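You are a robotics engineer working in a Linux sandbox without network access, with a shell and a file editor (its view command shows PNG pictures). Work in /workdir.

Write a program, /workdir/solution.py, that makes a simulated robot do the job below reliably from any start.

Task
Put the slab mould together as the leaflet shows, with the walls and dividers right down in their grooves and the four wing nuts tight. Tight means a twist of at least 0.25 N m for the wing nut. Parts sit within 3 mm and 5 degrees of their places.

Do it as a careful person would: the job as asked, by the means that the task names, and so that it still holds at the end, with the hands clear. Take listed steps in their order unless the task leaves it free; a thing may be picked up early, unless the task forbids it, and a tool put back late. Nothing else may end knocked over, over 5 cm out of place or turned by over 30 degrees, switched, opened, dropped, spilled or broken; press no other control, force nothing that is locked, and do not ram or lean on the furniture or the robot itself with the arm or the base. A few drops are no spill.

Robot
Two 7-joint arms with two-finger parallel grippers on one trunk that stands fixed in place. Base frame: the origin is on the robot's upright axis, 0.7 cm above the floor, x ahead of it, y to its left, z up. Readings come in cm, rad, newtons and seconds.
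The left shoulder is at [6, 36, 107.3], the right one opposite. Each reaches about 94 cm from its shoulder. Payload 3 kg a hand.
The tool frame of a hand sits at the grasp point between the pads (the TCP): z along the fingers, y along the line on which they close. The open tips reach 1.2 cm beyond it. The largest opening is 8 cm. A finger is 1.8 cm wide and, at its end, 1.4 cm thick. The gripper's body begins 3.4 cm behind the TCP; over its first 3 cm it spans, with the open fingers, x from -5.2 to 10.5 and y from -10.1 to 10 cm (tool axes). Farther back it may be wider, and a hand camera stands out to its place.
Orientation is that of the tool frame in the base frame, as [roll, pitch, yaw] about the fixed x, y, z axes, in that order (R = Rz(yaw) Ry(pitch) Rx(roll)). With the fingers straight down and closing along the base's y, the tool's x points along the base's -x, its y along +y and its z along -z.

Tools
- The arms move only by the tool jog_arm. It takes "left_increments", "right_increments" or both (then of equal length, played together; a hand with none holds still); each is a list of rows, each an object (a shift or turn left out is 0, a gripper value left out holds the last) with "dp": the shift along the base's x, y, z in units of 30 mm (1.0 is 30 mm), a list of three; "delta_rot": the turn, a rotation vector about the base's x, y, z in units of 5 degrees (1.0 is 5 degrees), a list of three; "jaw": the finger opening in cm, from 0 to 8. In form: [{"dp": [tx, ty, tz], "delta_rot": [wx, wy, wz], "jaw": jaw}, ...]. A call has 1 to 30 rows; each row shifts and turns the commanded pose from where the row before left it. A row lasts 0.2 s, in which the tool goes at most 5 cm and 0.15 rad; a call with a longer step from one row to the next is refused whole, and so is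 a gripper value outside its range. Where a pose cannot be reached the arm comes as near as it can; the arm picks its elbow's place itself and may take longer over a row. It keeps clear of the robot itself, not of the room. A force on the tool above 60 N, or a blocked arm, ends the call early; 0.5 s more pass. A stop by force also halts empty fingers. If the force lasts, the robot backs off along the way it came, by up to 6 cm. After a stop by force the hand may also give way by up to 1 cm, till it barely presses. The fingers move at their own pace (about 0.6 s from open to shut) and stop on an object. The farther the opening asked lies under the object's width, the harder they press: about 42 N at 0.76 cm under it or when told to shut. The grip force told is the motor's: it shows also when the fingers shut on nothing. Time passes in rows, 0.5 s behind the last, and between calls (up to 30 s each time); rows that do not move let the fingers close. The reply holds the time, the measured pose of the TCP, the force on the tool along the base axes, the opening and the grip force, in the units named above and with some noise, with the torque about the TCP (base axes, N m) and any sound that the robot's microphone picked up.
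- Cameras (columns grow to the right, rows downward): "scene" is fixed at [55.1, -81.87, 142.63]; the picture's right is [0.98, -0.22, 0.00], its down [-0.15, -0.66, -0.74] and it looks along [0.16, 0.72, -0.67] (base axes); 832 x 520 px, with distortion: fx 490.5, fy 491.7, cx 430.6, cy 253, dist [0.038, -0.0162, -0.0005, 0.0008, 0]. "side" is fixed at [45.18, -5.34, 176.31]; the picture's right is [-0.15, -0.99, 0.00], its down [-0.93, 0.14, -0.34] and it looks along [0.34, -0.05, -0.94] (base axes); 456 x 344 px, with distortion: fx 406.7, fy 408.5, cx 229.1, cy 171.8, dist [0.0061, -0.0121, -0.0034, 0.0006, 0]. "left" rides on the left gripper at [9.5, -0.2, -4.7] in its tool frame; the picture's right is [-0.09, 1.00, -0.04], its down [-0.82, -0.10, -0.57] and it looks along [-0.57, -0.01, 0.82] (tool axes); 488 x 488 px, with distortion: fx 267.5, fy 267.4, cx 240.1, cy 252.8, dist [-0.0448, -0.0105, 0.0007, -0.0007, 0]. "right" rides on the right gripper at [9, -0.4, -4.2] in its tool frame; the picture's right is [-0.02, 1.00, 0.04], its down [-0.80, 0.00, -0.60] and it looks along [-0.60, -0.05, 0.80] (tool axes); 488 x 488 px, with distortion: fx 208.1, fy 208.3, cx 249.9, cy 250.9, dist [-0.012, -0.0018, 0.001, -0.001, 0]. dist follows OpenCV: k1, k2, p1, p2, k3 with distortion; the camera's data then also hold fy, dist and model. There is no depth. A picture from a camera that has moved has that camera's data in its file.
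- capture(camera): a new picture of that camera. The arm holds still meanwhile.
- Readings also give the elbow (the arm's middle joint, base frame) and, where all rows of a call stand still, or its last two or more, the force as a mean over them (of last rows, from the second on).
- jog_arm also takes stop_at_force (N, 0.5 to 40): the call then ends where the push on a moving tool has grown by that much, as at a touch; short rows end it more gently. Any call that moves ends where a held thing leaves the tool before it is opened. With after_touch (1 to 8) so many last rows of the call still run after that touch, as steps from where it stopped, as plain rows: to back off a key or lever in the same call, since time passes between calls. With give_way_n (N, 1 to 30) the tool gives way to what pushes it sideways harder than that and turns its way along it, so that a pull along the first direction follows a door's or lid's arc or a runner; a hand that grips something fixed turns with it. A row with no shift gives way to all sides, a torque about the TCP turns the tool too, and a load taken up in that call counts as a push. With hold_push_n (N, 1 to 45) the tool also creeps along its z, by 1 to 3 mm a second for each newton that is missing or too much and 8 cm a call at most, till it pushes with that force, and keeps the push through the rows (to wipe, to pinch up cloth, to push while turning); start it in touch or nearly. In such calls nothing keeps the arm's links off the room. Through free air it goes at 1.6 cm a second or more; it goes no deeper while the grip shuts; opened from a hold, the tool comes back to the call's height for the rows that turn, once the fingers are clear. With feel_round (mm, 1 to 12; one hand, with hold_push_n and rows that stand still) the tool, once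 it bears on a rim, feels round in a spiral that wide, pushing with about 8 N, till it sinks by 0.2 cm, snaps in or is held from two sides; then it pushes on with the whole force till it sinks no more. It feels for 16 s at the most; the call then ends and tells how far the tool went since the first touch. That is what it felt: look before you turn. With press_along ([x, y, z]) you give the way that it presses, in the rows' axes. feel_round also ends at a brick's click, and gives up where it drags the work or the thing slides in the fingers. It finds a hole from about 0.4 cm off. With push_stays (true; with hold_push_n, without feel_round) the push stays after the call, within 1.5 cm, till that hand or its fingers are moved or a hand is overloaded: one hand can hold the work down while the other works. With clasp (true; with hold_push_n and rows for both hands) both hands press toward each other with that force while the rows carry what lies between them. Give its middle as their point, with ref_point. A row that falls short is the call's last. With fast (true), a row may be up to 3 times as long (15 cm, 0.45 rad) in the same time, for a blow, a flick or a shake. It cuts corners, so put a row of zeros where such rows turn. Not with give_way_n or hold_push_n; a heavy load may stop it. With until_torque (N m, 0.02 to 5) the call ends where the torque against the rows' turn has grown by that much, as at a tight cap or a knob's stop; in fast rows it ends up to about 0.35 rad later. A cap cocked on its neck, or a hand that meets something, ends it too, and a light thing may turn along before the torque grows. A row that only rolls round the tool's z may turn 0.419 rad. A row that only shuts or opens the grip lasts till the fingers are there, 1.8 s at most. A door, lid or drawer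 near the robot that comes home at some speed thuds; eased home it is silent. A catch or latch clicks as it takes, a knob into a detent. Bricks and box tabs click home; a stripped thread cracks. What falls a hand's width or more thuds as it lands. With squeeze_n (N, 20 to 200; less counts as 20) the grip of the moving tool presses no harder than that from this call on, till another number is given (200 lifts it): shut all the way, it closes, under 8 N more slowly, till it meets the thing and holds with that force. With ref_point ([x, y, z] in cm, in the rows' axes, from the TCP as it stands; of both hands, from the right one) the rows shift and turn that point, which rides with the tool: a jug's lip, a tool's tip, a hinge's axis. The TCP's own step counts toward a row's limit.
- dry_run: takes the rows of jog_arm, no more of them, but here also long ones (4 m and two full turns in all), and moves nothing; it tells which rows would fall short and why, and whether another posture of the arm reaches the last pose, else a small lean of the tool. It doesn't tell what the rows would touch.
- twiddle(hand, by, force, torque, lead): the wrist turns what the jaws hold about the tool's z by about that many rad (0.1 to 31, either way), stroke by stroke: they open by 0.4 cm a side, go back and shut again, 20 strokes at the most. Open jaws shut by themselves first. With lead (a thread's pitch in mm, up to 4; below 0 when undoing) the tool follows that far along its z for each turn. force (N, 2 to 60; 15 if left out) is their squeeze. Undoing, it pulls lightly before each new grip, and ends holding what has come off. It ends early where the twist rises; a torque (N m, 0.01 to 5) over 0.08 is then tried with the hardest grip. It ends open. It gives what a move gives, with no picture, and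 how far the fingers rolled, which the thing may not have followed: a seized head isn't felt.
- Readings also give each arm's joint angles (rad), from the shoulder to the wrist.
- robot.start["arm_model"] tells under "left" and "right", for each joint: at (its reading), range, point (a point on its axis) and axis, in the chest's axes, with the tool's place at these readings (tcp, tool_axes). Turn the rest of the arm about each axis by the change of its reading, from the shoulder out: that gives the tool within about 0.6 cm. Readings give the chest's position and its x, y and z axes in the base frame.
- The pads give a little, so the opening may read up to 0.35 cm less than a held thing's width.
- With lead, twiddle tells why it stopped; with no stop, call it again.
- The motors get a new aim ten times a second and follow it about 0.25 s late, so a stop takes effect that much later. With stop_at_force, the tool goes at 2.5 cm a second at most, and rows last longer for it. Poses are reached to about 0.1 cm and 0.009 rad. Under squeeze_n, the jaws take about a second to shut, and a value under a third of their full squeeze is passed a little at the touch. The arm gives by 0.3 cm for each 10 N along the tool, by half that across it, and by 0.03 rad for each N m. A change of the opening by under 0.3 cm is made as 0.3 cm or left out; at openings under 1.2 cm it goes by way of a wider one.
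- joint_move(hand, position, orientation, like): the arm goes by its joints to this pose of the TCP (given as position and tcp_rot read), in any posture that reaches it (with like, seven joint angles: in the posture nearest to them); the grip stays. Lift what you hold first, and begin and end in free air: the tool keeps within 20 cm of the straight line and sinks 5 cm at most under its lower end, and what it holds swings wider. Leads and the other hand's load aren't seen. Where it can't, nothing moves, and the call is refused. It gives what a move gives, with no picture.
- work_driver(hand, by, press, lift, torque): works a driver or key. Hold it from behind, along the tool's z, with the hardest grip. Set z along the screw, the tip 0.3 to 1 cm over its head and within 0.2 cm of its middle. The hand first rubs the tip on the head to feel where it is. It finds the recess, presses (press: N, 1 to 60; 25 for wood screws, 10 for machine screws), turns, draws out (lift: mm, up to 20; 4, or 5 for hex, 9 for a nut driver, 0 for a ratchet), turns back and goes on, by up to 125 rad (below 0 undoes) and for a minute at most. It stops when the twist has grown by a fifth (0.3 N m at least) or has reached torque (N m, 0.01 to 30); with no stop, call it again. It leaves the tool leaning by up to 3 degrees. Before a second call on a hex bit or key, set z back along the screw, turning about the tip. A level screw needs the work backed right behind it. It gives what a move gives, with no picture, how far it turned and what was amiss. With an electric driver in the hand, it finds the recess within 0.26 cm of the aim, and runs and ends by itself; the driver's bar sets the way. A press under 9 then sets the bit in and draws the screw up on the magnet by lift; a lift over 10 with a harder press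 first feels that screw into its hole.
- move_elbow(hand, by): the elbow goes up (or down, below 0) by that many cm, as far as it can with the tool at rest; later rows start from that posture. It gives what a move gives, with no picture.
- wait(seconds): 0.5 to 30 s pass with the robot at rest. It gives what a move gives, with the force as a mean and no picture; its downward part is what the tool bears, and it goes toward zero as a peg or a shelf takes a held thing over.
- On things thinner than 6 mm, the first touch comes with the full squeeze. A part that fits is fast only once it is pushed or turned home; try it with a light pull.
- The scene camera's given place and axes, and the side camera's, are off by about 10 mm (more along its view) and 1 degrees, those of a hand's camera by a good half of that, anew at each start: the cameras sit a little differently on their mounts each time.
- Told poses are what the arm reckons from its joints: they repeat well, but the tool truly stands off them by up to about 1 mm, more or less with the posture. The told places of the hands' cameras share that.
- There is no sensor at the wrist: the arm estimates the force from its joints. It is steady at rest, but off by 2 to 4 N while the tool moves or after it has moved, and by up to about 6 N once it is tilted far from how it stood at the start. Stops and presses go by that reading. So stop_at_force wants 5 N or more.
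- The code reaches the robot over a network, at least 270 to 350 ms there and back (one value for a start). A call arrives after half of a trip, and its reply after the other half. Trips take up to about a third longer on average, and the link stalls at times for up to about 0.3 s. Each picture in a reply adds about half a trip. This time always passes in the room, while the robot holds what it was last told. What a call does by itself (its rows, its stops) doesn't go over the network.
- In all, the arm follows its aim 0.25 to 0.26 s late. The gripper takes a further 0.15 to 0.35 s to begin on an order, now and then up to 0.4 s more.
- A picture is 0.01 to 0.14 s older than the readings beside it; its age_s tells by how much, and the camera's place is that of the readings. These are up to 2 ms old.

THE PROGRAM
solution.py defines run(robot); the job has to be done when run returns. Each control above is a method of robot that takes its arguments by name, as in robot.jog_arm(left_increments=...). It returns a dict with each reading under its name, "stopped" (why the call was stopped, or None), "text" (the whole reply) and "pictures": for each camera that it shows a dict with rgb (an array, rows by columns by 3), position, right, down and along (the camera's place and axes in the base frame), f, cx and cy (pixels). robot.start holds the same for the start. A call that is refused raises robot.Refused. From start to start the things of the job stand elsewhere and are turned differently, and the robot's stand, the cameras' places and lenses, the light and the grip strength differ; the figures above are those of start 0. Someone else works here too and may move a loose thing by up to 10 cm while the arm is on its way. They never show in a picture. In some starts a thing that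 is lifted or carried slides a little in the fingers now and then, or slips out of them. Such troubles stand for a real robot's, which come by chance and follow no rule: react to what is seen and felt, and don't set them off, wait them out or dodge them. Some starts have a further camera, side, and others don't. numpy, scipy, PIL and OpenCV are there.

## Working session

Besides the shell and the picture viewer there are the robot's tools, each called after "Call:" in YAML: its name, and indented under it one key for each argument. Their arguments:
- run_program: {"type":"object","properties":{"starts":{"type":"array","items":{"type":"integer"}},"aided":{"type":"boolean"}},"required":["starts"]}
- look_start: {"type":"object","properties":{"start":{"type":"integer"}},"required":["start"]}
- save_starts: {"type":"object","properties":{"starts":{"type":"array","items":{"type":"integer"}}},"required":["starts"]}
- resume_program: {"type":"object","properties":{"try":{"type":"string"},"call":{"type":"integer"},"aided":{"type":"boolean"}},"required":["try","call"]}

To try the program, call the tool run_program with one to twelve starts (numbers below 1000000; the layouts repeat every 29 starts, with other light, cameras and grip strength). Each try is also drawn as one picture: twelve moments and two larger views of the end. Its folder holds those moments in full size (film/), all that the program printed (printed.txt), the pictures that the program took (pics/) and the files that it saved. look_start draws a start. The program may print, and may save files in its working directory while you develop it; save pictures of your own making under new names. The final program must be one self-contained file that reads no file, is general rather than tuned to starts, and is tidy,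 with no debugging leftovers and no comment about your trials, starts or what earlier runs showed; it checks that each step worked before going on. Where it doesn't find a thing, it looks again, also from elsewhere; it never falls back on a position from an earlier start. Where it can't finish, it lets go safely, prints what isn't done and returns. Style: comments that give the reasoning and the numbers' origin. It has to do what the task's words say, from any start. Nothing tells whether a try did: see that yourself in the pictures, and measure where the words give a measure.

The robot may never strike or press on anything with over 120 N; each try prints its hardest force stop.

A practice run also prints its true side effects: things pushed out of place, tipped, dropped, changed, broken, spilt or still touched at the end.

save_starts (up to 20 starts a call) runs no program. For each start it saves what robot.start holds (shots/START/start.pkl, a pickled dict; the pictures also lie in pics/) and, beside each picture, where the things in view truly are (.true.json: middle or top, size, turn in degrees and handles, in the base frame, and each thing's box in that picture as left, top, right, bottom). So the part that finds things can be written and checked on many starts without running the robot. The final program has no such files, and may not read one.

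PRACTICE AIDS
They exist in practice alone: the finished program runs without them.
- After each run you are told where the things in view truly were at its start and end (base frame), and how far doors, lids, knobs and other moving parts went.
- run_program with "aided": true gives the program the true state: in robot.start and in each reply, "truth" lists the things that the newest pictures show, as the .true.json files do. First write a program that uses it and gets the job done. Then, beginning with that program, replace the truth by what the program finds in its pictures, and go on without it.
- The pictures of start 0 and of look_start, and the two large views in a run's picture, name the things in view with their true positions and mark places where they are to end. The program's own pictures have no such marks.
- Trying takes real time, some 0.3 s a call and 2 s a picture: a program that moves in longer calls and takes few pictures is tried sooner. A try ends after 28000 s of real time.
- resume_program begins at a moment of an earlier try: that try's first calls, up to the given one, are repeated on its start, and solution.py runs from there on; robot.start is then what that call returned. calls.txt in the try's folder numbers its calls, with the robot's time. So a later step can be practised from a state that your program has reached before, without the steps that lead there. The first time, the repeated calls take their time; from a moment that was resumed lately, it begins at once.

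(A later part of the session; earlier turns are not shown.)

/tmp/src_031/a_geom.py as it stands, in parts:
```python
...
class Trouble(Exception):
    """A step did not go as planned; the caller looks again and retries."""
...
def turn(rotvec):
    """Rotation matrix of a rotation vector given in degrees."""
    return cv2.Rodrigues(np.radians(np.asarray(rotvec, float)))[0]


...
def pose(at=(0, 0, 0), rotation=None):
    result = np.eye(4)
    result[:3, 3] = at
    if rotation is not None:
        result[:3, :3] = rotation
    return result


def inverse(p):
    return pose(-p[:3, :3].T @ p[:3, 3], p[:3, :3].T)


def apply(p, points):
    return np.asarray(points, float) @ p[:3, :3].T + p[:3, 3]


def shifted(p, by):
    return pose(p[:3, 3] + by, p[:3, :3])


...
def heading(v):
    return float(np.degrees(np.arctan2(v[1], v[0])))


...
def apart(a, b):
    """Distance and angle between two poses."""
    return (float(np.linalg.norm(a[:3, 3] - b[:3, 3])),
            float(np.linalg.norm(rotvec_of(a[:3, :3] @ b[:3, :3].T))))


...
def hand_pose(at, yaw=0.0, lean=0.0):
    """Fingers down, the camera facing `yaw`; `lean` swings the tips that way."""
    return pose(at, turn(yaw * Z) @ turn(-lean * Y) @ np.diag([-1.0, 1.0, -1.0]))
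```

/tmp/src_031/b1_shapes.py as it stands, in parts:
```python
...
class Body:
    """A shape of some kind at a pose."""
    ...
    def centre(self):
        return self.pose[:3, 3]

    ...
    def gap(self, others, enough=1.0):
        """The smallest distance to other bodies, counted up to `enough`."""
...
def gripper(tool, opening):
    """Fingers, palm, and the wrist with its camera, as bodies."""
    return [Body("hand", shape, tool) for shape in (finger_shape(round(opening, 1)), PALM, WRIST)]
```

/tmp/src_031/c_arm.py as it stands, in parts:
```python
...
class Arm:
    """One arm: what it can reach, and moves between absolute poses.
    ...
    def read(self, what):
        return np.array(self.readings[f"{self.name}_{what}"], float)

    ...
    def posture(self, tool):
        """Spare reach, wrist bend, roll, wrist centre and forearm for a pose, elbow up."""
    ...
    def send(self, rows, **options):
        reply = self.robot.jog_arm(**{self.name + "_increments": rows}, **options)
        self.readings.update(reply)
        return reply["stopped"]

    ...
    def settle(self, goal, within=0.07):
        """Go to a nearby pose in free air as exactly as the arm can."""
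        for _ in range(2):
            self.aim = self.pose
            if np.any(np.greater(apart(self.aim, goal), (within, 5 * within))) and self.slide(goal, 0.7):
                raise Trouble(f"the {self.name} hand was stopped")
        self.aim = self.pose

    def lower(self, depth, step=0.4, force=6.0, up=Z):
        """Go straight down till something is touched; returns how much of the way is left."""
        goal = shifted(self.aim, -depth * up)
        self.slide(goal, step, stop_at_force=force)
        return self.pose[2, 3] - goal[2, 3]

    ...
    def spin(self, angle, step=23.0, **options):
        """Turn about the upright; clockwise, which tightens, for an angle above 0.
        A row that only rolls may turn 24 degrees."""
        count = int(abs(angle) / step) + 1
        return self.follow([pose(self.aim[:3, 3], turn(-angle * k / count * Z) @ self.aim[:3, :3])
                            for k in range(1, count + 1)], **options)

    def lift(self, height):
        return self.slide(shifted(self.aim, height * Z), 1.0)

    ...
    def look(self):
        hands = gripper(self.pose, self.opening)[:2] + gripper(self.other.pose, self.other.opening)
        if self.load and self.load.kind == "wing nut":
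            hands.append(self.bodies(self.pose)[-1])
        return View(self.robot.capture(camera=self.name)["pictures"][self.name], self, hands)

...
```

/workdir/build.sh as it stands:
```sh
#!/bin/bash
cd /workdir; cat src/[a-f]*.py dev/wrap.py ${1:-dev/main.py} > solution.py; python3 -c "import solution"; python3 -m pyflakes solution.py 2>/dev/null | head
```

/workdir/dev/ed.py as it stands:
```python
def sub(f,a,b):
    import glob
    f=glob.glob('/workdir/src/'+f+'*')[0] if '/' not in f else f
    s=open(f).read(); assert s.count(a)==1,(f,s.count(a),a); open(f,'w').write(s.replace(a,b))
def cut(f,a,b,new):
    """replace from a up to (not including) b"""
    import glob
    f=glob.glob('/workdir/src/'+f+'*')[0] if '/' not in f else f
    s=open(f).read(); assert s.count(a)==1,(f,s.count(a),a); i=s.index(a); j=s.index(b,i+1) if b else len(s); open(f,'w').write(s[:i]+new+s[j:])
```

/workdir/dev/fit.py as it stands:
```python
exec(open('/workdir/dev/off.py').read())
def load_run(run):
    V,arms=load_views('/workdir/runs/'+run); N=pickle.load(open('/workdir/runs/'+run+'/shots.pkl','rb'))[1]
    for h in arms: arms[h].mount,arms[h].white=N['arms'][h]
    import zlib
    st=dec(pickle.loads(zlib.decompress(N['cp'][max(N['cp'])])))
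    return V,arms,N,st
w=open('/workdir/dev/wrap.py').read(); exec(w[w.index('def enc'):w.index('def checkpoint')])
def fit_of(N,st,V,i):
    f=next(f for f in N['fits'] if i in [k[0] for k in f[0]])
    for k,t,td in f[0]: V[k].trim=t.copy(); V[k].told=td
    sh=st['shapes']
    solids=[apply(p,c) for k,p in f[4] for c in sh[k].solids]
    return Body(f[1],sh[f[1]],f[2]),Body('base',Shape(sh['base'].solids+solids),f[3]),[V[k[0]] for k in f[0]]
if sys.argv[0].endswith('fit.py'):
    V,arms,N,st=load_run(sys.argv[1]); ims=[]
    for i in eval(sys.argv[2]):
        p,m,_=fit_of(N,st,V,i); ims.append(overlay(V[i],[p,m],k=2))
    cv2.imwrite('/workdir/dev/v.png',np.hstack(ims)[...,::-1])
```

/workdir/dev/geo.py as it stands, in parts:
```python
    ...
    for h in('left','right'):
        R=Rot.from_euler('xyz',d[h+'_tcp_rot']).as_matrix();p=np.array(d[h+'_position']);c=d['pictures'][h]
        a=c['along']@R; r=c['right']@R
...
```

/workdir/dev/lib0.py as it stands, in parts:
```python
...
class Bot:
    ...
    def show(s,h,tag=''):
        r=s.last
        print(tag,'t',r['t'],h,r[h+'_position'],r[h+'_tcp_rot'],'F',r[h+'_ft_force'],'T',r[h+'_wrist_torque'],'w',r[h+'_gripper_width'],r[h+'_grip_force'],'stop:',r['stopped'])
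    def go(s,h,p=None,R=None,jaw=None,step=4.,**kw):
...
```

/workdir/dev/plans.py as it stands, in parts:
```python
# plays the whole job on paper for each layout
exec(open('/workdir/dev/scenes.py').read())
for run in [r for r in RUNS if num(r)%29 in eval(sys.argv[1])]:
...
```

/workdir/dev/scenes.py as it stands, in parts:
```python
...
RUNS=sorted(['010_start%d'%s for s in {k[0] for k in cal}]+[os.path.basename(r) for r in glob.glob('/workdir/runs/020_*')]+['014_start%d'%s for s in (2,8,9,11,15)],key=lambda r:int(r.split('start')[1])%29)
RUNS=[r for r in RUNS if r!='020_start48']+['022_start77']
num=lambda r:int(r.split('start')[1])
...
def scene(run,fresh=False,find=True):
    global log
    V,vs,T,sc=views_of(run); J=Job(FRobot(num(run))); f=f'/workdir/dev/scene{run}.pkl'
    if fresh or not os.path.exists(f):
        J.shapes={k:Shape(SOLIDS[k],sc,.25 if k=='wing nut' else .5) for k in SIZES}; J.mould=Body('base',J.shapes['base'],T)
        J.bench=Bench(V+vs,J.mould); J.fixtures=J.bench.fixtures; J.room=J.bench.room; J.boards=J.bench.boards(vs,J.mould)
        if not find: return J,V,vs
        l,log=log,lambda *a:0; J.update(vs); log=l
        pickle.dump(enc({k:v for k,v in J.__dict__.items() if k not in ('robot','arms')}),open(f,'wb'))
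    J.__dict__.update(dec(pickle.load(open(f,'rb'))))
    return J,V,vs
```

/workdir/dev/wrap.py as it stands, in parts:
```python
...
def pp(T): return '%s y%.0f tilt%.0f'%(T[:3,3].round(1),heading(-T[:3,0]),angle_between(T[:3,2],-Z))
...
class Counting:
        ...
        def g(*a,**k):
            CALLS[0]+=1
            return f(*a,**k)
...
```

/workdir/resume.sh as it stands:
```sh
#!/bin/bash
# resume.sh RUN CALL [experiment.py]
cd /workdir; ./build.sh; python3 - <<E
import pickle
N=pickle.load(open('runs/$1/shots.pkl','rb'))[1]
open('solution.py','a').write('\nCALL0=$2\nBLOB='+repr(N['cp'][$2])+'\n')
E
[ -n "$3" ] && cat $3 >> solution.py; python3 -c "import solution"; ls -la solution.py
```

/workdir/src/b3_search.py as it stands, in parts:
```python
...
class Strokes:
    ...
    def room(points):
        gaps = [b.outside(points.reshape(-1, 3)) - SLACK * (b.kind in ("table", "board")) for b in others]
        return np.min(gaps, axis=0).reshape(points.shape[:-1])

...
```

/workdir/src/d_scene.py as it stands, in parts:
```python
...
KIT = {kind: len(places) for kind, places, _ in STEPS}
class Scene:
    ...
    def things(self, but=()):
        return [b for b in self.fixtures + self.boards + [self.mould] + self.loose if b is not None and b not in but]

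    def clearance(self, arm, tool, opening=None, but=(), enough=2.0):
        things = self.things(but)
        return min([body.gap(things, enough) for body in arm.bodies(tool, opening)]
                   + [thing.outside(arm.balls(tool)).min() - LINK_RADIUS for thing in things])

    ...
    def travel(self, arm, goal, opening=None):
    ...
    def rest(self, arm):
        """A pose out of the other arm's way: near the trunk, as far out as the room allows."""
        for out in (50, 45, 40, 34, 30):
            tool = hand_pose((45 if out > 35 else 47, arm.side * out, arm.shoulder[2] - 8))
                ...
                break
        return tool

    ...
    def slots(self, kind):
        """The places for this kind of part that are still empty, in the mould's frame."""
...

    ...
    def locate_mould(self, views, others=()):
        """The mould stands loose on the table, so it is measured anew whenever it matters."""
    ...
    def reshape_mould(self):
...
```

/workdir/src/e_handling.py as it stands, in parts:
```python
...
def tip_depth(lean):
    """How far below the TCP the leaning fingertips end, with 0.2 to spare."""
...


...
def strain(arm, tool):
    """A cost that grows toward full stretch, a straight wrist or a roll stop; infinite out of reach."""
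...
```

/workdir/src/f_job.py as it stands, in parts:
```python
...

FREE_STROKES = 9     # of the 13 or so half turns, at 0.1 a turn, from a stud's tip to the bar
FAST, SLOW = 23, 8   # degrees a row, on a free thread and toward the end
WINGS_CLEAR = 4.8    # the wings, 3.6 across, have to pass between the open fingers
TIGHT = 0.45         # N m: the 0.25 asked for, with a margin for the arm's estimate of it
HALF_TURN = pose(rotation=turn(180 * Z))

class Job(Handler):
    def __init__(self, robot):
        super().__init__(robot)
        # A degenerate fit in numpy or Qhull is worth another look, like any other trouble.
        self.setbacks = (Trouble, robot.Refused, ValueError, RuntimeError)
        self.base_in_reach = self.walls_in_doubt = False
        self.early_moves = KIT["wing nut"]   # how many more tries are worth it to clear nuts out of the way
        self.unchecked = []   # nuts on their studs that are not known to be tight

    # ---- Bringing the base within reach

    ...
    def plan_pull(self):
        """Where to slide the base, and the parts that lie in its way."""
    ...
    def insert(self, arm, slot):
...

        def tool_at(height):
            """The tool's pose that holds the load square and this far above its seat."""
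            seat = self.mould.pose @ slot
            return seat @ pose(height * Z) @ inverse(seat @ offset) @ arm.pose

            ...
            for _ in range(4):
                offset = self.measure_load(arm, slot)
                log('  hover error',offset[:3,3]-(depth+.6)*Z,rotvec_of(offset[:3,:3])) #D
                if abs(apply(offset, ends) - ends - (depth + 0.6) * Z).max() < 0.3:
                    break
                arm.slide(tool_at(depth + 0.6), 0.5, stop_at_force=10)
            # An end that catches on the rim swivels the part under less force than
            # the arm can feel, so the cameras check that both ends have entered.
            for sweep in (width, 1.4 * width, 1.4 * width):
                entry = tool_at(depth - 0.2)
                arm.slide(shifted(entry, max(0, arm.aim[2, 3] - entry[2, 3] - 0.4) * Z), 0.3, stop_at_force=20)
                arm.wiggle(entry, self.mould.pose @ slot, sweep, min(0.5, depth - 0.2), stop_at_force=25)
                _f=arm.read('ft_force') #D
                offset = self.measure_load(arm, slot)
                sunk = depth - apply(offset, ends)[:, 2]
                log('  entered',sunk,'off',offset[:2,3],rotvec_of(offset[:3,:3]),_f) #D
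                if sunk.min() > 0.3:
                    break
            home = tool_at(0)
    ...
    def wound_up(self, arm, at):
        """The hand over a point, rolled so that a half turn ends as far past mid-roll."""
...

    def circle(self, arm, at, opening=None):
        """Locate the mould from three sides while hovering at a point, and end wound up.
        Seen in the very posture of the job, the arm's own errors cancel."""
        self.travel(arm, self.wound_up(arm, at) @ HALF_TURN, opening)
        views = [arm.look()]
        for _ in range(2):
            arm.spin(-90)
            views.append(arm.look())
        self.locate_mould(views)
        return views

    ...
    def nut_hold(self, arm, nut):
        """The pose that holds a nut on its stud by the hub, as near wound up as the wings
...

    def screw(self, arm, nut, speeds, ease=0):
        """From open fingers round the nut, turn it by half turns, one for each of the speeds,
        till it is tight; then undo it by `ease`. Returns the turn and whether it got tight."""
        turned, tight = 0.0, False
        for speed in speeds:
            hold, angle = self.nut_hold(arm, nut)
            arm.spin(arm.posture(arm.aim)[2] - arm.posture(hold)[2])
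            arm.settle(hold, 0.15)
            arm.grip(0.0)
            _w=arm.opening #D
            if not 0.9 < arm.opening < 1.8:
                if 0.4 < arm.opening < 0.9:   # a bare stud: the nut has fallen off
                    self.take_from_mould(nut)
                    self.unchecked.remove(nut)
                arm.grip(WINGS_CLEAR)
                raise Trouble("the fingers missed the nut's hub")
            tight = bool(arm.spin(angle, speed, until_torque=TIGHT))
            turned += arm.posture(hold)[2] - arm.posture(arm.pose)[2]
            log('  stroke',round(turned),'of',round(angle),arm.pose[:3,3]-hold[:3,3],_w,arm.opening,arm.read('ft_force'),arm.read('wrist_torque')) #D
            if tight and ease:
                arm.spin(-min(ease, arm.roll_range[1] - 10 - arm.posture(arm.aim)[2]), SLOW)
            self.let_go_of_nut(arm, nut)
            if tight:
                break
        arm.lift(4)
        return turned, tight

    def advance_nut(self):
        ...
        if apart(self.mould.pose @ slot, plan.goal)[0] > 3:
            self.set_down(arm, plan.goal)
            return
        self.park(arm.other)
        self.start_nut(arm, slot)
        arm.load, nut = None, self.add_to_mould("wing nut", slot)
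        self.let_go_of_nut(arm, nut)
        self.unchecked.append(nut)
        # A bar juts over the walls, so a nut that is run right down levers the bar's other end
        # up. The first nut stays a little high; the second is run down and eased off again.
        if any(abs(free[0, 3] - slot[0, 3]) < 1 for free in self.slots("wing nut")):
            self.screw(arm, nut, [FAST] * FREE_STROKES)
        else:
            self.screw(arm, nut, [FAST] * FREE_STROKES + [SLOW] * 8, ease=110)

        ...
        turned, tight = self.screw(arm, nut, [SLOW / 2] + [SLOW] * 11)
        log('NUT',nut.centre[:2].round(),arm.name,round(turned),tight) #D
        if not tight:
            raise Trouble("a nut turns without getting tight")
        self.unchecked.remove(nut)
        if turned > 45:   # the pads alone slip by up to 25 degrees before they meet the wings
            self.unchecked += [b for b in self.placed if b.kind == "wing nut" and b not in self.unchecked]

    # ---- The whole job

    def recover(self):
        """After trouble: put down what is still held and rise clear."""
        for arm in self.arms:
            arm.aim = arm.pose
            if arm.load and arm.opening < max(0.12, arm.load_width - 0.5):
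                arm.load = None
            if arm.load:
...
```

```bash
cd /workdir; cat > /tmp/e.py <<'EOF'
exec(open('dev/ed.py').read())
sub('f_','''FREE_STROKES = 9     # of the 13 or so half turns, at 0.1 a turn, from a stud's tip to the bar
''','''FREE_STROKES = 7     # of the 10 or more half turns, at 0.1 a turn, from a stud's tip to the bar
''')
sub('f_','''HALF_TURN =''','''HOLD_DOWN = 15.0     # N: 20 from the nut, friction then bears several times that twist
HALF_TURN =''')
sub('f_','''        self.unchecked = []   # nuts on their studs that are not known to be tight
''','''        self.unchecked = []   # nuts on their studs that are not known to be tight
        self.run_down = []    # nuts that have been down on their bar
''')
sub('f_','''            for sweep in (width, 1.4 * width, 1.4 * width):
                entry = tool_at(depth - 0.2)
''','''            sunk = np.zeros(2)
            for sweep in (width, 1.4 * width, 1.4 * width):
                # Where one end is in, going a little more than the play that way frees the other.
                entry = tool_at(depth - 0.2, 0.15 * np.dot(sunk > 0.3, (-1, 1)))
''')
sub('f_','''        def tool_at(height):''','''        def tool_at(height, along=0.0):''')
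sub('f_','''return seat @ pose(height * Z) @ inverse''','''return seat @ pose((along, 0, height)) @ inverse''')
sub('f_','''    def screw(self, arm, nut, speeds, ease=0):
        """From open fingers round the nut, turn it by half turns, one for each of the speeds,
        till it is tight; then undo it by `ease`. Returns the turn and whether it got tight."""''','''    def screw(self, arm, nut, speeds, torque, ease=0):
        """From open fingers round the nut, turn it by half turns, one for each of the speeds, till
        it takes this torque; then undo it by `ease`. Returns the turn and whether it got so tight."""''')
sub('f_','until_torque=TIGHT','until_torque=torque')
cut('f_','''        # A bar juts over the walls, so a nut that is run right down''','''    # ---- The whole job''','''        # Nothing holds the mould yet, so the nut stays short of the bar and the twist low.
        self.screw(arm, nut, [FAST] * FREE_STROKES, 0.3)

    def plan_hold_down(self, nut):
        """The arm for a nut and, in the mould's frame, the pose in which the other hand's fingertips
        stand on a bar or a long wall: within the table's edge and clear of the turning hand."""
        at, options = self.nut_hold(self.arms[0], nut)[0][:3, 3], []
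        tops = [apply(self.mould.pose @ b.pose, (x, 0, b.shape.high[2]))
                for b in self.placed if b.kind in ("clamp bar", "long wall") for x in (-5, 0, 5)]
        for arm, top, yaw, lean in itertools.product(self.arms, tops, range(0, 360, 45), (0, -20, 20)):
            tool = hand_pose(top + (tip_depth(lean) - 0.2) * Z, heading(self.mould.pose[:3, 0]) + yaw, lean)
            lever, inside = np.linalg.norm(top - at), self.bench.inside(top)
            if lever > 18 and inside > 2:
                options.append((strain(arm, self.wound_up(arm, at)) + strain(arm.other, tool)
                                + 0.15 * abs(lean) + max(0, 8 - inside) - 0.3 * lever, arm, tool))
        for cost, arm, tool in sorted(options, key=lambda o: o[0]):
            turning = [self.wound_up(arm, at + rise * Z) @ pose(rotation=turn(angle * Z))
                       for angle in range(-30, 211, 30) for rise in (0, 4)]
            if (cost < np.inf and self.clearance(arm.other, shifted(tool, 3 * Z), 0, enough=3) > 2.5
                    and min(b.gap(self.things(), 2) for b in gripper(tool, 0)[1:]) > 1.3   # the nuts still stand high
                    and all(arm.room(hand, shifted(tool, rise * Z)) > 3.2 for hand in turning for rise in (0, 5))):
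                log('pin',nut.centre[:2].round(),arm.name,(inverse(self.mould.pose)@tool)[:2,3].round(),pp(tool),cost,self.bench.inside(tool[:3,3])) #D
                return arm, inverse(self.mould.pose) @ tool
        raise Trouble("found no way to hold the mould down")

    def hold_down(self, nut):
        """A loose mould would turn along with a tight nut and swing off the table. So one hand
        presses it down, and the other, which is returned, comes over the nut."""
        arm, place = self.plan_hold_down(nut)
        holder = arm.other

        def over_nut():
            return self.nut_hold(arm, nut)[0][:3, 3] + 4 * Z

        self.travel(holder, shifted(self.mould.pose @ place, 5 * Z), 0)
        self.travel(arm, self.wound_up(arm, over_nut()) @ HALF_TURN, WINGS_CLEAR)
        self.locate_mould([arm.look(), holder.look()])
        self.travel(holder, shifted(self.mould.pose @ place, 5 * Z))
        holder.lower(6)
        holder.send([{}] * 8, hold_push_n=HOLD_DOWN, press_along=[0, 0, -1], push_stays=True)
        holder.aim = holder.pose
        log('  pinned',(holder.pose-self.mould.pose@place)[:3,3],holder.read('ft_force'),holder.readings['text'][:0]) #D
        self.circle(arm, over_nut())
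        log('  holds',(holder.pose-self.mould.pose@place)[:3,3],holder.read('ft_force')) #D
        if apart(holder.pose, self.mould.pose @ place)[0] > 1 or holder.read("ft_force")[2] < HOLD_DOWN / 2:
            raise Trouble("the other hand does not hold the mould down")
        return arm

    def tighten(self):
        """Tighten the nut whose turn it is. If it still turned far, parts may have
        settled under it, so all the nuts are tried once more."""
        nut = self.unchecked[0]
        arm = self.hold_down(nut)
        hold = self.nut_hold(arm, nut)[0]
        arm.spin(arm.posture(arm.aim)[2] - arm.posture(hold)[2])
        arm.settle(shifted(hold, 4 * Z))
        if arm.lower(4) > 0.3:
            raise Trouble("the fingers met something above a nut")
        # A bar juts over the walls, so the first nut to come down on it levers its other
        # end up. That nut is eased off again, and has another turn after the second.
        first = all(abs(b.centre[0] - nut.centre[0]) > 1 for b in self.run_down)
        turned, tight = self.screw(arm, nut, [SLOW / 2] + [SLOW] * 17, TIGHT, ease=130 * first)
        log('NUT',nut.centre[:2].round(),arm.name,round(turned),tight,arm.other.read('ft_force'),(arm.other.pose-arm.other.aim)[:3,3]) #D
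        arm.other.aim = arm.other.pose
        arm.other.lift(5)
        if not tight:
            raise Trouble("a nut turns without getting tight")
        self.run_down.append(nut)
        self.unchecked.remove(nut)
        if first or turned > 45:   # the pads alone slip by up to 25 degrees before they meet the wings
            self.unchecked += [b for b in self.placed if b.kind == "wing nut" and b not in self.unchecked]

''')
sub('f_','def circle(self, arm, at, opening=None):','def circle(self, arm, at):')
sub('f_','self.travel(arm, self.wound_up(arm, at) @ HALF_TURN, opening)','self.travel(arm, self.wound_up(arm, at) @ HALF_TURN)')
EOF
python3 /tmp/e.py; cat > dev/pins.py <<'EOF'
exec(open('/workdir/dev/scenes.py').read())
import itertools
rng=np.random.default_rng(int(sys.argv[1]))
for run in RUNS:
    log=lambda *a:0
    J,_,vs=scene(run); g,bl=J.plan_pull(); J.loose=[]; O=[]; t=time.time()
    J.mould.pose=g if sys.argv[1]=='0' else g@pose(rng.normal(size=3)*(1,1,0),turn(rng.normal()*8*Z))
    for k in KIT:
        for s in J.slots(k): J.placed.append(Body(k,J.shapes[k],s))
    J.reshape_mould()
    def log(*a):
        if a[0]=='pin': O.append('%s%s%s %s c%.0f i%.0f'%(a[1].astype(int),a[2][0],a[3].astype(int),a[4].split(']')[1],a[5],a[6]))
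    def put(arm,T,w):
        arm.readings[arm.name+'_position']=T[:3,3]; arm.readings[arm.name+'_tcp_rot']=Rotation.from_matrix(T[:3,:3]).as_euler('xyz')
        if w is not None: arm.readings[arm.name+'_gripper_width']=w
    def follow(arm,path,jaw=None,**k):
        if path: put(arm,path[-1],jaw); arm.aim=path[-1]
    Arm.follow=follow; J.mind_elbow=lambda *a:0; mr=J.make_room
    J.make_room=lambda a,g:(O.append('ROOM'+a.name[0]),mr(a,g))
    for a in J.arms: put(a,J.rest(a),8)
    for n in [b for b in J.placed if b.kind=='wing nut']*2:
        try:
            arm,place=J.plan_hold_down(n); h=shifted(J.mould.pose@place,5*Z); w=J.wound_up(arm,J.nut_hold(arm,n)[0][:3,3]+4*Z)
            J.travel(arm.other,h,0); J.travel(arm,w@HALF_TURN,4.8); J.travel(arm.other,h); put(arm.other,shifted(h,-5*Z),0); J.travel(arm,shifted(w,.4*X)@HALF_TURN)
            if apart(arm.other.pose,h)[0]>5.1: O.append('LOST')
            put(arm,w@pose(rotation=turn(rng.uniform(-30,180)*Z)),4.8); put(arm.other,h,0)
        except Trouble as e: O.append('TROUBLE %s %s'%(n.centre[:2].round(),e))
    print(num(run)%29,' | '.join(dict.fromkeys(O)),'%.0fs'%(time.time()-t),flush=True)
EOF
OMP_NUM_THREADS=1 python3 dev/pins.py 0 | sed 's/  */ /g; s/\[ /[/g'
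```

```text
0 [-11 -10]r[11 0] y-95 tilt0 c-7 i11 | [-11 10]r[11 -5] y-95 tilt0 c-8 i16 | [11 -10]l[-11 0] y85 tilt0 c-7 i10 | [11 10]l[-11 -5] y85 tilt0 c-8 i15 6s
1 TROUBLE [-11. -10.] found no way to hold the mould down | TROUBLE [-11. 10.] found no way to hold the mould down | [11 -10]r[-11 5] y-90 tilt0 c-2 i2 | [11 10]l[-11 -5] y90 tilt0 c-3 i4 | ROOMr | ROOMl 7s
2 [-11 -10]r[11 5] y-89 tilt0 c-8 i8 | [-11 10]r[11 -5] y-89 tilt0 c-8 i18 | [11 -10]l[-11 5] y91 tilt0 c-8 i8 | [11 10]l[-11 -5] y91 tilt0 c-8 i18 5s
3 [-11 -10]r[11 5] y15 tilt0 c-8 i21 | TROUBLE [-11. 10.] found no way to hold the mould down | TROUBLE [11. -10.] found no way to hold the mould down | [11 10]l[-5 -8] y15 tilt0 c-7 i10 | ROOMr | ROOMl 5s
4 [-11 -10]l[11 5] y4 tilt0 c-2 i3 | [-11 10]r[5 -8] y-86 tilt0 c-5 i6 | ROOMl | TROUBLE [11. -10.] found no way to hold the mould down | [11 10]r[-11 -5] y-86 tilt0 c-8 i22 6s
5 [-10 -9]r[10 5] y-168 tilt0 c-8 i9 | [-10 9]r[10 -5] y-168 tilt0 c-8 i19 | ROOMl | [10 -9]l[-10 5] y12 tilt0 c-8 i11 | [10 9]l[-10 0] y102 tilt20 c-4 i16 6s
6 [-11 -10]r[11 -5] y-80 tilt0 c-7 i16 | [-11 10]r[11 -5] y-80 tilt0 c-8 i16 | [11 -10]l[-11 5] y100 tilt0 c-8 i9 | [11 10]l[-11 -5] y100 tilt0 c-8 i19 | ROOMr 7s
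7 [-12 -11]r[12 5] y-97 tilt0 c-8 i8 | [-12 11]r[12 -5] y-97 tilt0 c-8 i18 | [12 -11]l[-12 5] y83 tilt0 c-8 i8 | [12 11]l[-12 -5] y83 tilt0 c-8 i18 3s
8 [-11 -10]r[11 0] y-83 tilt0 c-7 i10 | [-11 10]r[11 -5] y-83 tilt0 c-8 i15 | [11 -10]l[-11 5] y97 tilt0 c-7 i7 | [11 10]l[-11 -5] y97 tilt0 c-8 i17 | ROOMr 6s
9 [-11 -10]r[11 0] y-90 tilt0 c-7 i12 | [-11 10]r[11 -5] y-90 tilt0 c-8 i17 | ROOMl | [11 -10]l[-11 5] y90 tilt0 c-8 i9 | [11 10]l[-11 -5] y90 tilt0 c-8 i19 8s
10 [-11 -10]r[11 0] y-90 tilt0 c-7 i8 | [-11 10]r[11 -5] y-90 tilt0 c-8 i13 | [11 -10]l[-11 -5] y90 tilt0 c-7 i11 | [11 10]l[-11 -5] y90 tilt0 c-8 i11 5s
11 [-11 -10]r[11 0] y-86 tilt0 c-7 i12 | [-11 10]r[11 -5] y4 tilt0 c-8 i17 | ROOMl | [11 -10]l[-11 5] y4 tilt0 c-8 i8 | [11 10]l[-11 -5] y4 tilt0 c-8 i18 | ROOMr 7s
12 [-10 -9]r[10 5] y-15 tilt0 c-8 i11 | [-10 9]r[10 0] y-105 tilt20 c-4 i16 | [10 -9]l[-10 5] y165 tilt0 c-6 i6 | [10 9]l[-10 -5] y165 tilt0 c-8 i16 | ROOMr 5s
13 [-11 -10]r[11 5] y-73 tilt0 c-8 i18 | TROUBLE [-11. 10.] found no way to hold the mould down | TROUBLE [11. -10.] found no way to hold the mould down | [11 10]l[-5 -8] y17 tilt0 c-7 i7 6s
14 [-11 -10]r[11 0] y-84 tilt0 c-7 i10 | [-11 10]r[11 -5] y-84 tilt0 c-8 i15 | [11 -10]l[-11 0] y96 tilt0 c-7 i12 | [11 10]l[-11 -5] y96 tilt0 c-8 i17 5s
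15 [-11 -10]r[11 0] y-136 tilt0 c-7 i12 | [-11 10]r[11 -5] y-91 tilt0 c-8 i17 | [11 -10]l[-11 0] y89 tilt0 c-7 i10 | [11 10]l[-11 -5] y89 tilt0 c-8 i15 4s
16 [-11 -10]r[11 0] y-97 tilt0 c-7 i11 | [-11 10]r[11 -5] y-97 tilt0 c-8 i16 | [11 -10]l[-11 0] y83 tilt0 c-7 i11 | [11 10]l[-11 -5] y83 tilt0 c-8 i16 5s
17 [-11 -10]l[5 8] y-3 tilt0 c-7 i8 | [-11 10]r[5 -8] y-93 tilt0 c-7 i9 | ROOMl | [11 -10]l[-11 5] y-3 tilt0 c-8 i24 | TROUBLE [11. 10.] found no way to hold the mould down | ROOMr 9s
18 [-11 -10]r[11 5] y-94 tilt0 c-7 i8 | [-11 10]r[11 -5] y-94 tilt0 c-8 i17 | ROOMl | [11 -10]l[-11 0] y86 tilt0 c-7 i10 | [11 10]l[-11 -5] y86 tilt0 c-8 i15 5s
20 [-11 -10]r[11 0] y-90 tilt0 c-7 i12 | [-11 10]r[11 -5] y-90 tilt0 c-8 i17 | [11 -10]l[-11 0] y90 tilt0 c-7 i10 | [11 10]l[-11 -5] y90 tilt0 c-8 i15 4s
21 [-11 -10]r[11 0] y-88 tilt0 c-7 i10 | [-11 10]r[11 -5] y2 tilt0 c-8 i15 | [11 -10]l[-11 0] y92 tilt0 c-7 i11 | [11 10]l[-11 -5] y2 tilt0 c-8 i16 | ROOMr 12s
22 [-11 -10]r[11 5] y-13 tilt0 c-8 i10 | [-11 10]r[11 -5] y-13 tilt0 c-8 i20 | ROOMl | [11 -10]l[-11 5] y167 tilt0 c-6 i6 | [11 10]l[-11 -5] y-13 tilt0 c-8 i16 | ROOMr 11s
23 [-11 -10]r[11 5] y-97 tilt0 c-8 i10 | [-11 10]r[11 -5] y-97 tilt0 c-8 i20 | [11 -10]l[-11 5] y83 tilt0 c-8 i10 | [11 10]l[-11 -5] y83 tilt0 c-8 i20 | ROOMr 5s
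24 [-11 -10]r[11 0] y-137 tilt0 c-8 i12 | [-11 10]r[11 -5] y-92 tilt0 c-8 i17 | [11 -10]l[-11 0] y88 tilt0 c-8 i11 | [11 10]l[-11 -5] y88 tilt0 c-8 i16 4s
25 [-11 -10]l[5 8] y9 tilt0 c-5 i6 | [-11 10]r[5 -8] y-36 tilt0 c-2 i3 | ROOMl | TROUBLE [11. -10.] found no way to hold the mould down | [11 10]r[-11 -5] y-81 tilt0 c-8 i20 6s
26 [-11 -10]r[11 0] y-85 tilt0 c-8 i11 | [-11 10]r[11 -5] y-85 tilt0 c-8 i16 | [11 -10]l[-11 0] y95 tilt0 c-8 i12 | [11 10]l[-11 -5] y95 tilt0 c-8 i17 4s
27 [-11 -10]r[5 8] y16 tilt0 c-7 i11 | TROUBLE [-11. 10.] found no way to hold the mould down | TROUBLE [11. -10.] found no way to hold the mould down | [11 10]l[-5 -8] y16 tilt0 c-5 i6 | ROOMr | ROOMl 5s
28 [-11 -10]r[11 5] y-90 tilt0 c-7 i8 | [-11 10]r[11 -5] y-90 tilt0 c-8 i18 | [11 -10]l[-11 0] y90 tilt0 c-7 i10 | [11 10]l[-11 -5] y90 tilt0 c-8 i15 | ROOMr | ROOMl 7s
19 [-11 -10]r[11 5] y-86 tilt0 c-8 i8 | [-11 10]r[11 -5] y-86 tilt0 c-8 i18 | [11 -10]l[-11 5] y94 tilt0 c-8 i9 | [11 10]l[-11 -5] y94 tilt0 c-8 i19 4s
```

```bash
cd /workdir; cat > /tmp/t3.py <<'EOF'
exec(open('/workdir/dev/scenes.py').read())
log=lambda *a:0
for run in [r for r in RUNS if num(r)%29 in (1,3,13,27,25)]:
    J,_,vs=scene(run); g,bl=J.plan_pull(); J.loose=[]; J.mould.pose=g; self=J
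    for k in KIT:
        for s in J.slots(k): J.placed.append(Body(k,J.shapes[k],s))
    J.reshape_mould()
    for a in J.arms: a.readings[a.name+'_gripper_width']=2
    for nut in [b for b in J.placed if b.kind=='wing nut']:
        at, options = self.nut_hold(self.arms[0], nut)[0][:3, 3], []
        tops = [apply(self.mould.pose @ b.pose, (x, 0, b.shape.high[2]))
                for b in self.placed if b.kind in ("clamp bar", "long wall") for x in (-5, 0, 5)]
        for arm, top, yaw, lean in itertools.product(self.arms, tops, range(0, 360, 45), (0, -20, 20,-35,35)):
            tool = hand_pose(top + (tip_depth(lean) - 0.2) * Z, heading(self.mould.pose[:3, 0]) + yaw, lean)
            lever, inside = np.linalg.norm(top - at), self.bench.inside(top)
            c=strain(arm, self.wound_up(arm, at)) + strain(arm.other, tool)
            if lever > 18 and inside > 2 and c<np.inf:
                turning = [self.wound_up(arm, at + rise * Z) @ pose(rotation=turn(angle * Z)) for angle in range(-30, 211, 60) for rise in (0, 4)]
                options.append((round(float(min(arm.room(hand, shifted(tool, rise * Z)) for hand in turning for rise in (0, 5))),1),round(float(self.clearance(arm.other, shifted(tool, 3 * Z), 0, enough=3)),1),round(float(min(b.gap(self.things(), 2) for b in gripper(tool, 0)[1:])),1),arm.name[0],str(apply(inverse(g),top)[:2].round()),yaw,lean,round(float(c))))
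        print(num(run)%29,nut.centre[:2].round(),len(options),[[round(float(strain(a,J.wound_up(a,at))),1) for a in J.arms]],sorted(options)[::-1][:4])
EOF
OMP_NUM_THREADS=1 python3 /tmp/t3.py
```

```text
1 [-11. -10.] 288 [[0.0, 0.0]] [(6.0, 2.4, 0.9, 'r', '[5. 8.]', 225, 20, 0), (6.0, 2.1, 0.3, 'r', '[5. 8.]', 225, 35, 0), (5.5, 2.2, 1.4, 'r', '[-0.  8.]', 225, 35, 0), (5.4, 2.2, 0.8, 'r', '[5. 8.]', 270, 35, 0)]
1 [-11.  10.] 279 [[0.0, 0.0]] [(6.0, 2.4, 1.6, 'l', '[11. -5.]', 135, 20, 5), (6.0, 2.4, 0.9, 'l', '[ 5. -8.]', 135, 20, 0), (6.0, 2.1, 0.3, 'l', '[ 5. -8.]', 135, 35, 0), (5.8, 2.2, 0.8, 'l', '[ 5. -8.]', 90, 35, 0)]
1 [ 11. -10.] 198 [[inf, 0.0]] [(6.0, 2.4, 2.0, 'r', '[-11.   0.]', 315, 20, 5), (6.0, 2.4, 1.6, 'r', '[-11.   5.]', 315, 20, 6), (6.0, 2.4, 0.9, 'r', '[-5.  8.]', 315, 20, 4), (6.0, 2.1, 2.0, 'r', '[-11.   5.]', 315, 0, 0)]
1 [11. 10.] 193 [[0.0, inf]] [(6.0, 2.4, 2.0, 'l', '[-11.  -5.]', 0, 35, 7), (6.0, 2.4, 2.0, 'l', '[-11.   0.]', 45, 20, 5), (6.0, 2.4, 1.6, 'l', '[-11.  -5.]', 45, 20, 6), (6.0, 2.4, 0.9, 'l', '[-5. -8.]', 45, 20, 4)]
3 [-11. -10.] 284 [[0.0, 0.0]] [(6.0, 2.4, 1.9, 'r', '[11.  5.]', 270, 20, 0), (6.0, 2.4, 1.6, 'r', '[11.  5.]', 225, 20, 0), (6.0, 2.4, 1.0, 'r', '[5. 8.]', 225, 20, 0), (6.0, 2.3, 0.9, 'r', '[11.  5.]', 270, 35, 0)]
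3 [-11.  10.] 255 [[0.0, 0.0]] [(6.0, 2.2, 0.7, 'l', '[ 5. -8.]', 90, 35, 0), (5.5, 2.2, 0.6, 'l', '[ 0. -8.]', 90, 35, 0), (5.2, 2.4, 1.0, 'l', '[ 5. -8.]', 135, 20, 0), (5.1, 2.2, 1.3, 'l', '[ 0. -8.]', 135, 35, 0)]
3 [ 11. -10.] 119 [[inf, 0.0]] [(6.0, 2.4, 1.0, 'r', '[-5.  8.]', 315, 20, 5), (5.6, 2.2, 0.7, 'r', '[-5.  8.]', 270, 35, 1), (5.5, 2.2, 0.7, 'r', '[-5.  8.]', 90, -35, 2), (5.4, 2.3, 2.0, 'r', '[0. 8.]', 315, 20, 3)]
3 [11. 10.] 121 [[0.0, inf]] [(6.0, 2.4, 1.6, 'l', '[-11.  -5.]', 45, 20, 3), (6.0, 2.4, 1.0, 'l', '[-5. -8.]', 45, 20, 1), (6.0, 2.2, 0.7, 'l', '[-5. -8.]', 90, 35, 0), (6.0, 2.1, 1.0, 'l', '[-11.  -5.]', 225, -35, 4)]
13 [-11. -10.] 303 [[0.0, 0.0]] [(6.0, 2.4, 2.0, 'r', '[11. -0.]', 225, 20, 1), (6.0, 2.4, 1.9, 'r', '[11.  5.]', 270, 20, 0), (6.0, 2.4, 1.5, 'r', '[11.  5.]', 225, 20, 0), (6.0, 2.4, 0.9, 'r', '[5. 8.]', 225, 20, 0)]
13 [-11.  10.] 276 [[0.0, 0.0]] [(5.4, 2.2, 0.8, 'l', '[ 5. -8.]', 90, 35, 0), (5.1, 2.2, 0.7, 'l', '[ 0. -8.]', 90, 35, 0), (5.0, 2.4, 0.9, 'l', '[ 5. -8.]', 135, 20, 0), (4.9, 2.2, 1.4, 'l', '[ 0. -8.]', 135, 35, 0)]
13 [ 11. -10.] 96 [[inf, 0.0]] [(5.7, 2.4, 0.9, 'r', '[-5.  8.]', 315, 20, 6), (5.0, 2.2, 0.8, 'r', '[-5.  8.]', 270, 35, 2), (5.0, 2.2, 0.8, 'r', '[-5.  8.]', 90, -35, 2), (4.6, 2.4, 2.0, 'r', '[-0.  8.]', 315, 20, 4)]
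13 [11. 10.] 92 [[0.0, inf]] [(6.0, 2.4, 0.9, 'l', '[-5. -8.]', 45, 20, 0), (6.0, 2.0, 0.4, 'l', '[-5. -8.]', 45, 35, 2), (5.5, 2.2, 0.8, 'l', '[-5. -8.]', 90, 35, 0), (5.1, 2.5, 1.0, 'l', '[-5. -8.]', 90, 20, 0)]
25 [-11. -10.] 93 [[0.0, inf]] [(6.0, 2.4, 0.9, 'l', '[5. 8.]', 225, 20, 3), (6.0, 2.2, 1.3, 'l', '[-0.  8.]', 225, 35, 4), (6.0, 2.2, 0.5, 'l', '[5. 8.]', 270, 35, 0), (6.0, 1.9, 0.3, 'l', '[5. 8.]', 225, 35, 6)]
25 [-11.  10.] 99 [[inf, 0.0]] [(6.0, 2.4, 0.9, 'r', '[ 5. -8.]', 135, 20, 5), (6.0, 2.2, 0.5, 'r', '[ 5. -8.]', 90, 35, 0), (5.9, 2.8, 0.8, 'r', '[ 5. -8.]', 90, 20, 0), (5.7, 3.0, 1.2, 'r', '[ 5. -8.]', 90, 0, 0)]
25 [ 11. -10.] 257 [[0.0, 0.0]] [(6.0, 2.4, 0.9, 'l', '[-5.  8.]', 315, 20, 0), (6.0, 2.2, 1.3, 'l', '[-0.  8.]', 315, 35, 0), (6.0, 2.2, 0.5, 'l', '[-5.  8.]', 270, 35, 0), (6.0, 1.9, 0.3, 'l', '[-5.  8.]', 315, 35, 1)]
25 [11. 10.] 291 [[0.0, 0.0]] [(6.0, 3.0, 1.2, 'r', '[-5. -8.]', 90, 0, 0), (6.0, 2.8, 0.8, 'r', '[-5. -8.]', 90, 20, 0), (6.0, 2.8, 0.7, 'r', '[ 0. -8.]', 90, 20, 0), (6.0, 2.7, 2.0, 'r', '[-5. -8.]', 45, 0, 0)]
27 [-11. -10.] 207 [[0.0, 0.0]] [(6.0, 2.5, 2.0, 'r', '[11.  5.]', 180, 0, 1), (6.0, 2.4, 1.9, 'r', '[11.  5.]', 270, 20, 0), (6.0, 2.4, 1.5, 'r', '[11.  5.]', 225, 20, 10), (6.0, 2.4, 1.0, 'r', '[5. 8.]', 225, 20, 0)]
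27 [-11.  10.] 227 [[0.0, 0.0]] [(5.6, 2.2, 0.8, 'l', '[ 5. -8.]', 90, 35, 0), (5.1, 2.2, 0.6, 'l', '[ 0. -8.]', 90, 35, 0), (4.3, 2.2, 0.8, 'l', '[ 5. -8.]', 270, -35, 0), (4.2, 2.1, 1.4, 'l', '[ 0. -8.]', 135, 35, 0)]
27 [ 11. -10.] 57 [[inf, 1.0]] [(4.9, 2.4, 2.0, 'r', '[0. 8.]', 315, 20, 2), (4.5, 2.2, 0.6, 'r', '[0. 8.]', 270, 35, 1), (4.4, 2.8, 0.8, 'r', '[0. 8.]', 270, 20, 1), (3.7, 2.2, 0.8, 'r', '[5. 8.]', 270, 35, 1)]
27 [11. 10.] 89 [[0.0, inf]] [(6.0, 2.4, 1.0, 'l', '[-5. -8.]', 45, 20, 0), (6.0, 2.0, 0.4, 'l', '[-5. -8.]', 45, 35, 1), (5.6, 2.2, 0.8, 'l', '[-5. -8.]', 90, 35, 0), (5.2, 2.6, 1.0, 'l', '[-5. -8.]', 90, 20, 0)]
```

```bash
cd /workdir; cat > /tmp/e.py <<'EOF'
exec(open('dev/ed.py').read())
sub('f_','''range(0, 360, 45), (0, -20, 20)):
            tool = hand_pose(top + (tip_depth(lean) - 0.2) * Z, heading(self.mould.pose[:3, 0]) + yaw, lean)
''','''range(0, 360, 45), (0, -20, 20, 32)):
            # Leaning, the fingertips stand on an edge of theirs.
            tool = hand_pose(top, heading(self.mould.pose[:3, 0]) + yaw, lean) @ pose((-0.9 * np.sign(lean), 0, -1.2))
''')
sub('f_','self.clearance(arm.other, shifted(tool, 3 * Z), 0, enough=3) > 2.5','self.clearance(arm.other, shifted(tool, 3 * Z), 0) >= 2')
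EOF
python3 /tmp/e.py; (OMP_NUM_THREADS=1 python3 dev/pins.py 0 | sed 's/  */ /g; s/\[ /[/g' | grep -E "^(1|3|4|13|17|25|27) |TROUBLE|LOST" >/tmp/a.txt &  OMP_NUM_THREADS=1 python3 dev/pins.py 1 | sed 's/  */ /g; s/\[ /[/g' | grep -E "TROUBLE|LOST" > /tmp/b.txt; wait); cat /tmp/a.txt; echo; cat /tmp/b.txt; ./resume.sh 032_start214 849; grep "tighten" runs/032_start2{28,03,07,30}/log.txt | awk -F: '!s[$1]++'
```

```text
1 [-11 -10]r[11 5] y-90 tilt20 c-5 i23 | [-11 10]l[11 -5] y45 tilt20 c-5 i25 | ROOMr | [11 -10]r[-5 8] y-90 tilt0 c-7 i8 | ROOMl | [11 10]l[-11 -5] y0 tilt0 c-3 i4 7s
3 [-11 -10]r[11 5] y15 tilt0 c-8 i21 | [-11 10]l[0 -8] y150 tilt20 c-3 i15 | ROOMr | [11 -10]r[-5 8] y-30 tilt0 c-4 i5 | [11 10]l[-5 -8] y15 tilt0 c-7 i10 | ROOMl 8s
4 [-11 -10]l[0 8] y49 tilt20 c-3 i14 | [-11 10]r[5 -8] y-86 tilt0 c-5 i6 | ROOMl | [11 -10]l[-11 5] y49 tilt20 c-5 i24 | ROOMr | [11 10]r[-11 -5] y-131 tilt0 c-8 i22 6s
13 [-11 -10]r[11 5] y17 tilt0 c-8 i18 | [-11 10]l[0 -7] y152 tilt20 c-3 i12 | ROOMr | [11 -10]r[-5 8] y-73 tilt0 c-2 i3 | [11 10]l[-5 -8] y17 tilt0 c-7 i7 | ROOMl 9s
17 [-11 -10]l[5 8] y-3 tilt0 c-7 i8 | [-11 10]r[5 -8] y-93 tilt0 c-7 i9 | ROOMl | [11 -10]l[-11 5] y-3 tilt0 c-8 i24 | [11 10]r[-11 -5] y-93 tilt20 c-5 i25 9s
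25 [-11 -10]l[5 8] y9 tilt0 c-5 i6 | [-11 10]r[-5 -8] y-36 tilt20 c-3 i13 | ROOMl | [11 -10]l[-11 5] y99 tilt20 c-5 i21 | [11 10]r[-11 -5] y-126 tilt0 c-8 i20 6s
27 [-11 -10]r[5 8] y16 tilt0 c-7 i11 | [-11 10]l[0 -8] y151 tilt32 c-1 i10 | ROOMr | [11 -10]r[0 8] y-29 tilt20 c1 i7 | [11 10]l[-5 -8] y16 tilt0 c-5 i6 | ROOMl 6s

27 [-11 -10]r[5 8] y24 tilt0 c-7 i11 | [-11 10]l[-5 -8] y159 tilt32 c-1 i8 | ROOMr | TROUBLE [11. -10.] found no way to hold the mould down | [11 10]l[-5 -8] y24 tilt0 c-7 i8 | ROOMl 5s
-rw-r--r-- 1 agent agent 401638 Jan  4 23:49 solution.py
runs/032_start228/log.txt:1781.3 CHECKPOINT 734 ('tighten',) cpu 204
runs/032_start203/log.txt:1964.7 CHECKPOINT 837 ('tighten',) cpu 226
runs/032_start207/log.txt:2665.2 CHECKPOINT 1095 ('tighten',) cpu 319
runs/032_start230/log.txt:2288.8 CHECKPOINT 938 ('tighten',) cpu 268
```

Call:
resume_program:
  try: "032_start214"
  call: 849
  aided: true

```text
start 214: the program ran to its end; ended at 2770 s after 297 calls; force stops 1, the hardest at 60 N; side effects: none; picture: runs/033_start214/film.png
truly, at the start (base frame, cm): slab mould base middle [81.6, 3.6, 79.5], turned -86.0 degrees; long mould wall middle [75.4, 39.4, 78.4], turned -172.0 degrees; short mould wall middle [82.4, 30.4, 78.4], turned -172.0 degrees; long white divider middle [81.8, -19.0, 78.0], turned 169.0 degrees; short blue divider middle [82.6, -26.7, 78.0], turned 161.0 degrees; clamp bar middle [78.1, -36.8, 76.3], turned 167.0 degrees; long mould wall middle [76.1, 34.8, 78.4], turned -172.0 degrees; short mould wall middle [83.1, 25.8, 78.4], turned 8.0 degrees; long white divider middle [79.6, -23.3, 78.0], turned 161.0 degrees; short blue divider middle [79.6, -32.6, 78.0], turned 168.0 degrees; clamp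 bar middle [77.9, -40.4, 76.3], turned 168.0 degrees; wing nut middle [69.4, 30.8, 76.7], turned -27.0 degrees; wing nut middle [72.0, 25.6, 76.7], turned -96.0 degrees; wing nut middle [63.1, 25.7, 76.4], turned 161.0 degrees; wing nut middle [61.9, 21.5, 75.7], turned 173.0 degrees; divider board middle [80.1, -30.2, 76.0], turned -102.0 degrees
truly, at the end (base frame, cm): slab mould base middle [68.9, -0.3, 79.5], turned -87.0 degrees; long mould wall middle [76.7, 0.1, 79.2], turned 93.0 degrees; short mould wall middle [68.4, 10.3, 79.2], turned -177.0 degrees; long white divider middle [71.4, -0.2, 79.5], turned -87.0 degrees; short blue divider middle [68.8, 3.1, 79.5], turned -177.0 degrees; clamp bar middle [69.5, -10.9, 82.5], turned -177.0 degrees; long mould wall middle [61.2, -0.7, 79.2], turned -87.0 degrees; short mould wall middle [69.5, -10.9, 79.2], turned 3.0 degrees; long white divider middle [66.5, -0.5, 79.5], turned -87.0 degrees; short blue divider middle [69.2, -3.7, 79.5], turned -176.0 degrees; clamp bar middle [68.4, 10.2, 82.5], turned -177.0 degrees; wing nut middle [78.1, 10.8, 84.1], turned 78.0 degrees; wing nut middle [59.8, -11.4, 84.1], turned 31.0 degrees; wing nut middle [58.7, 9.8, 84.1], turned 26.0 degrees; wing nut middle [79.2, -10.4, 84.1], turned 6.0 degrees; wall board middle [79.3, 32.4, 76.0], turned -77.0 degrees
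```

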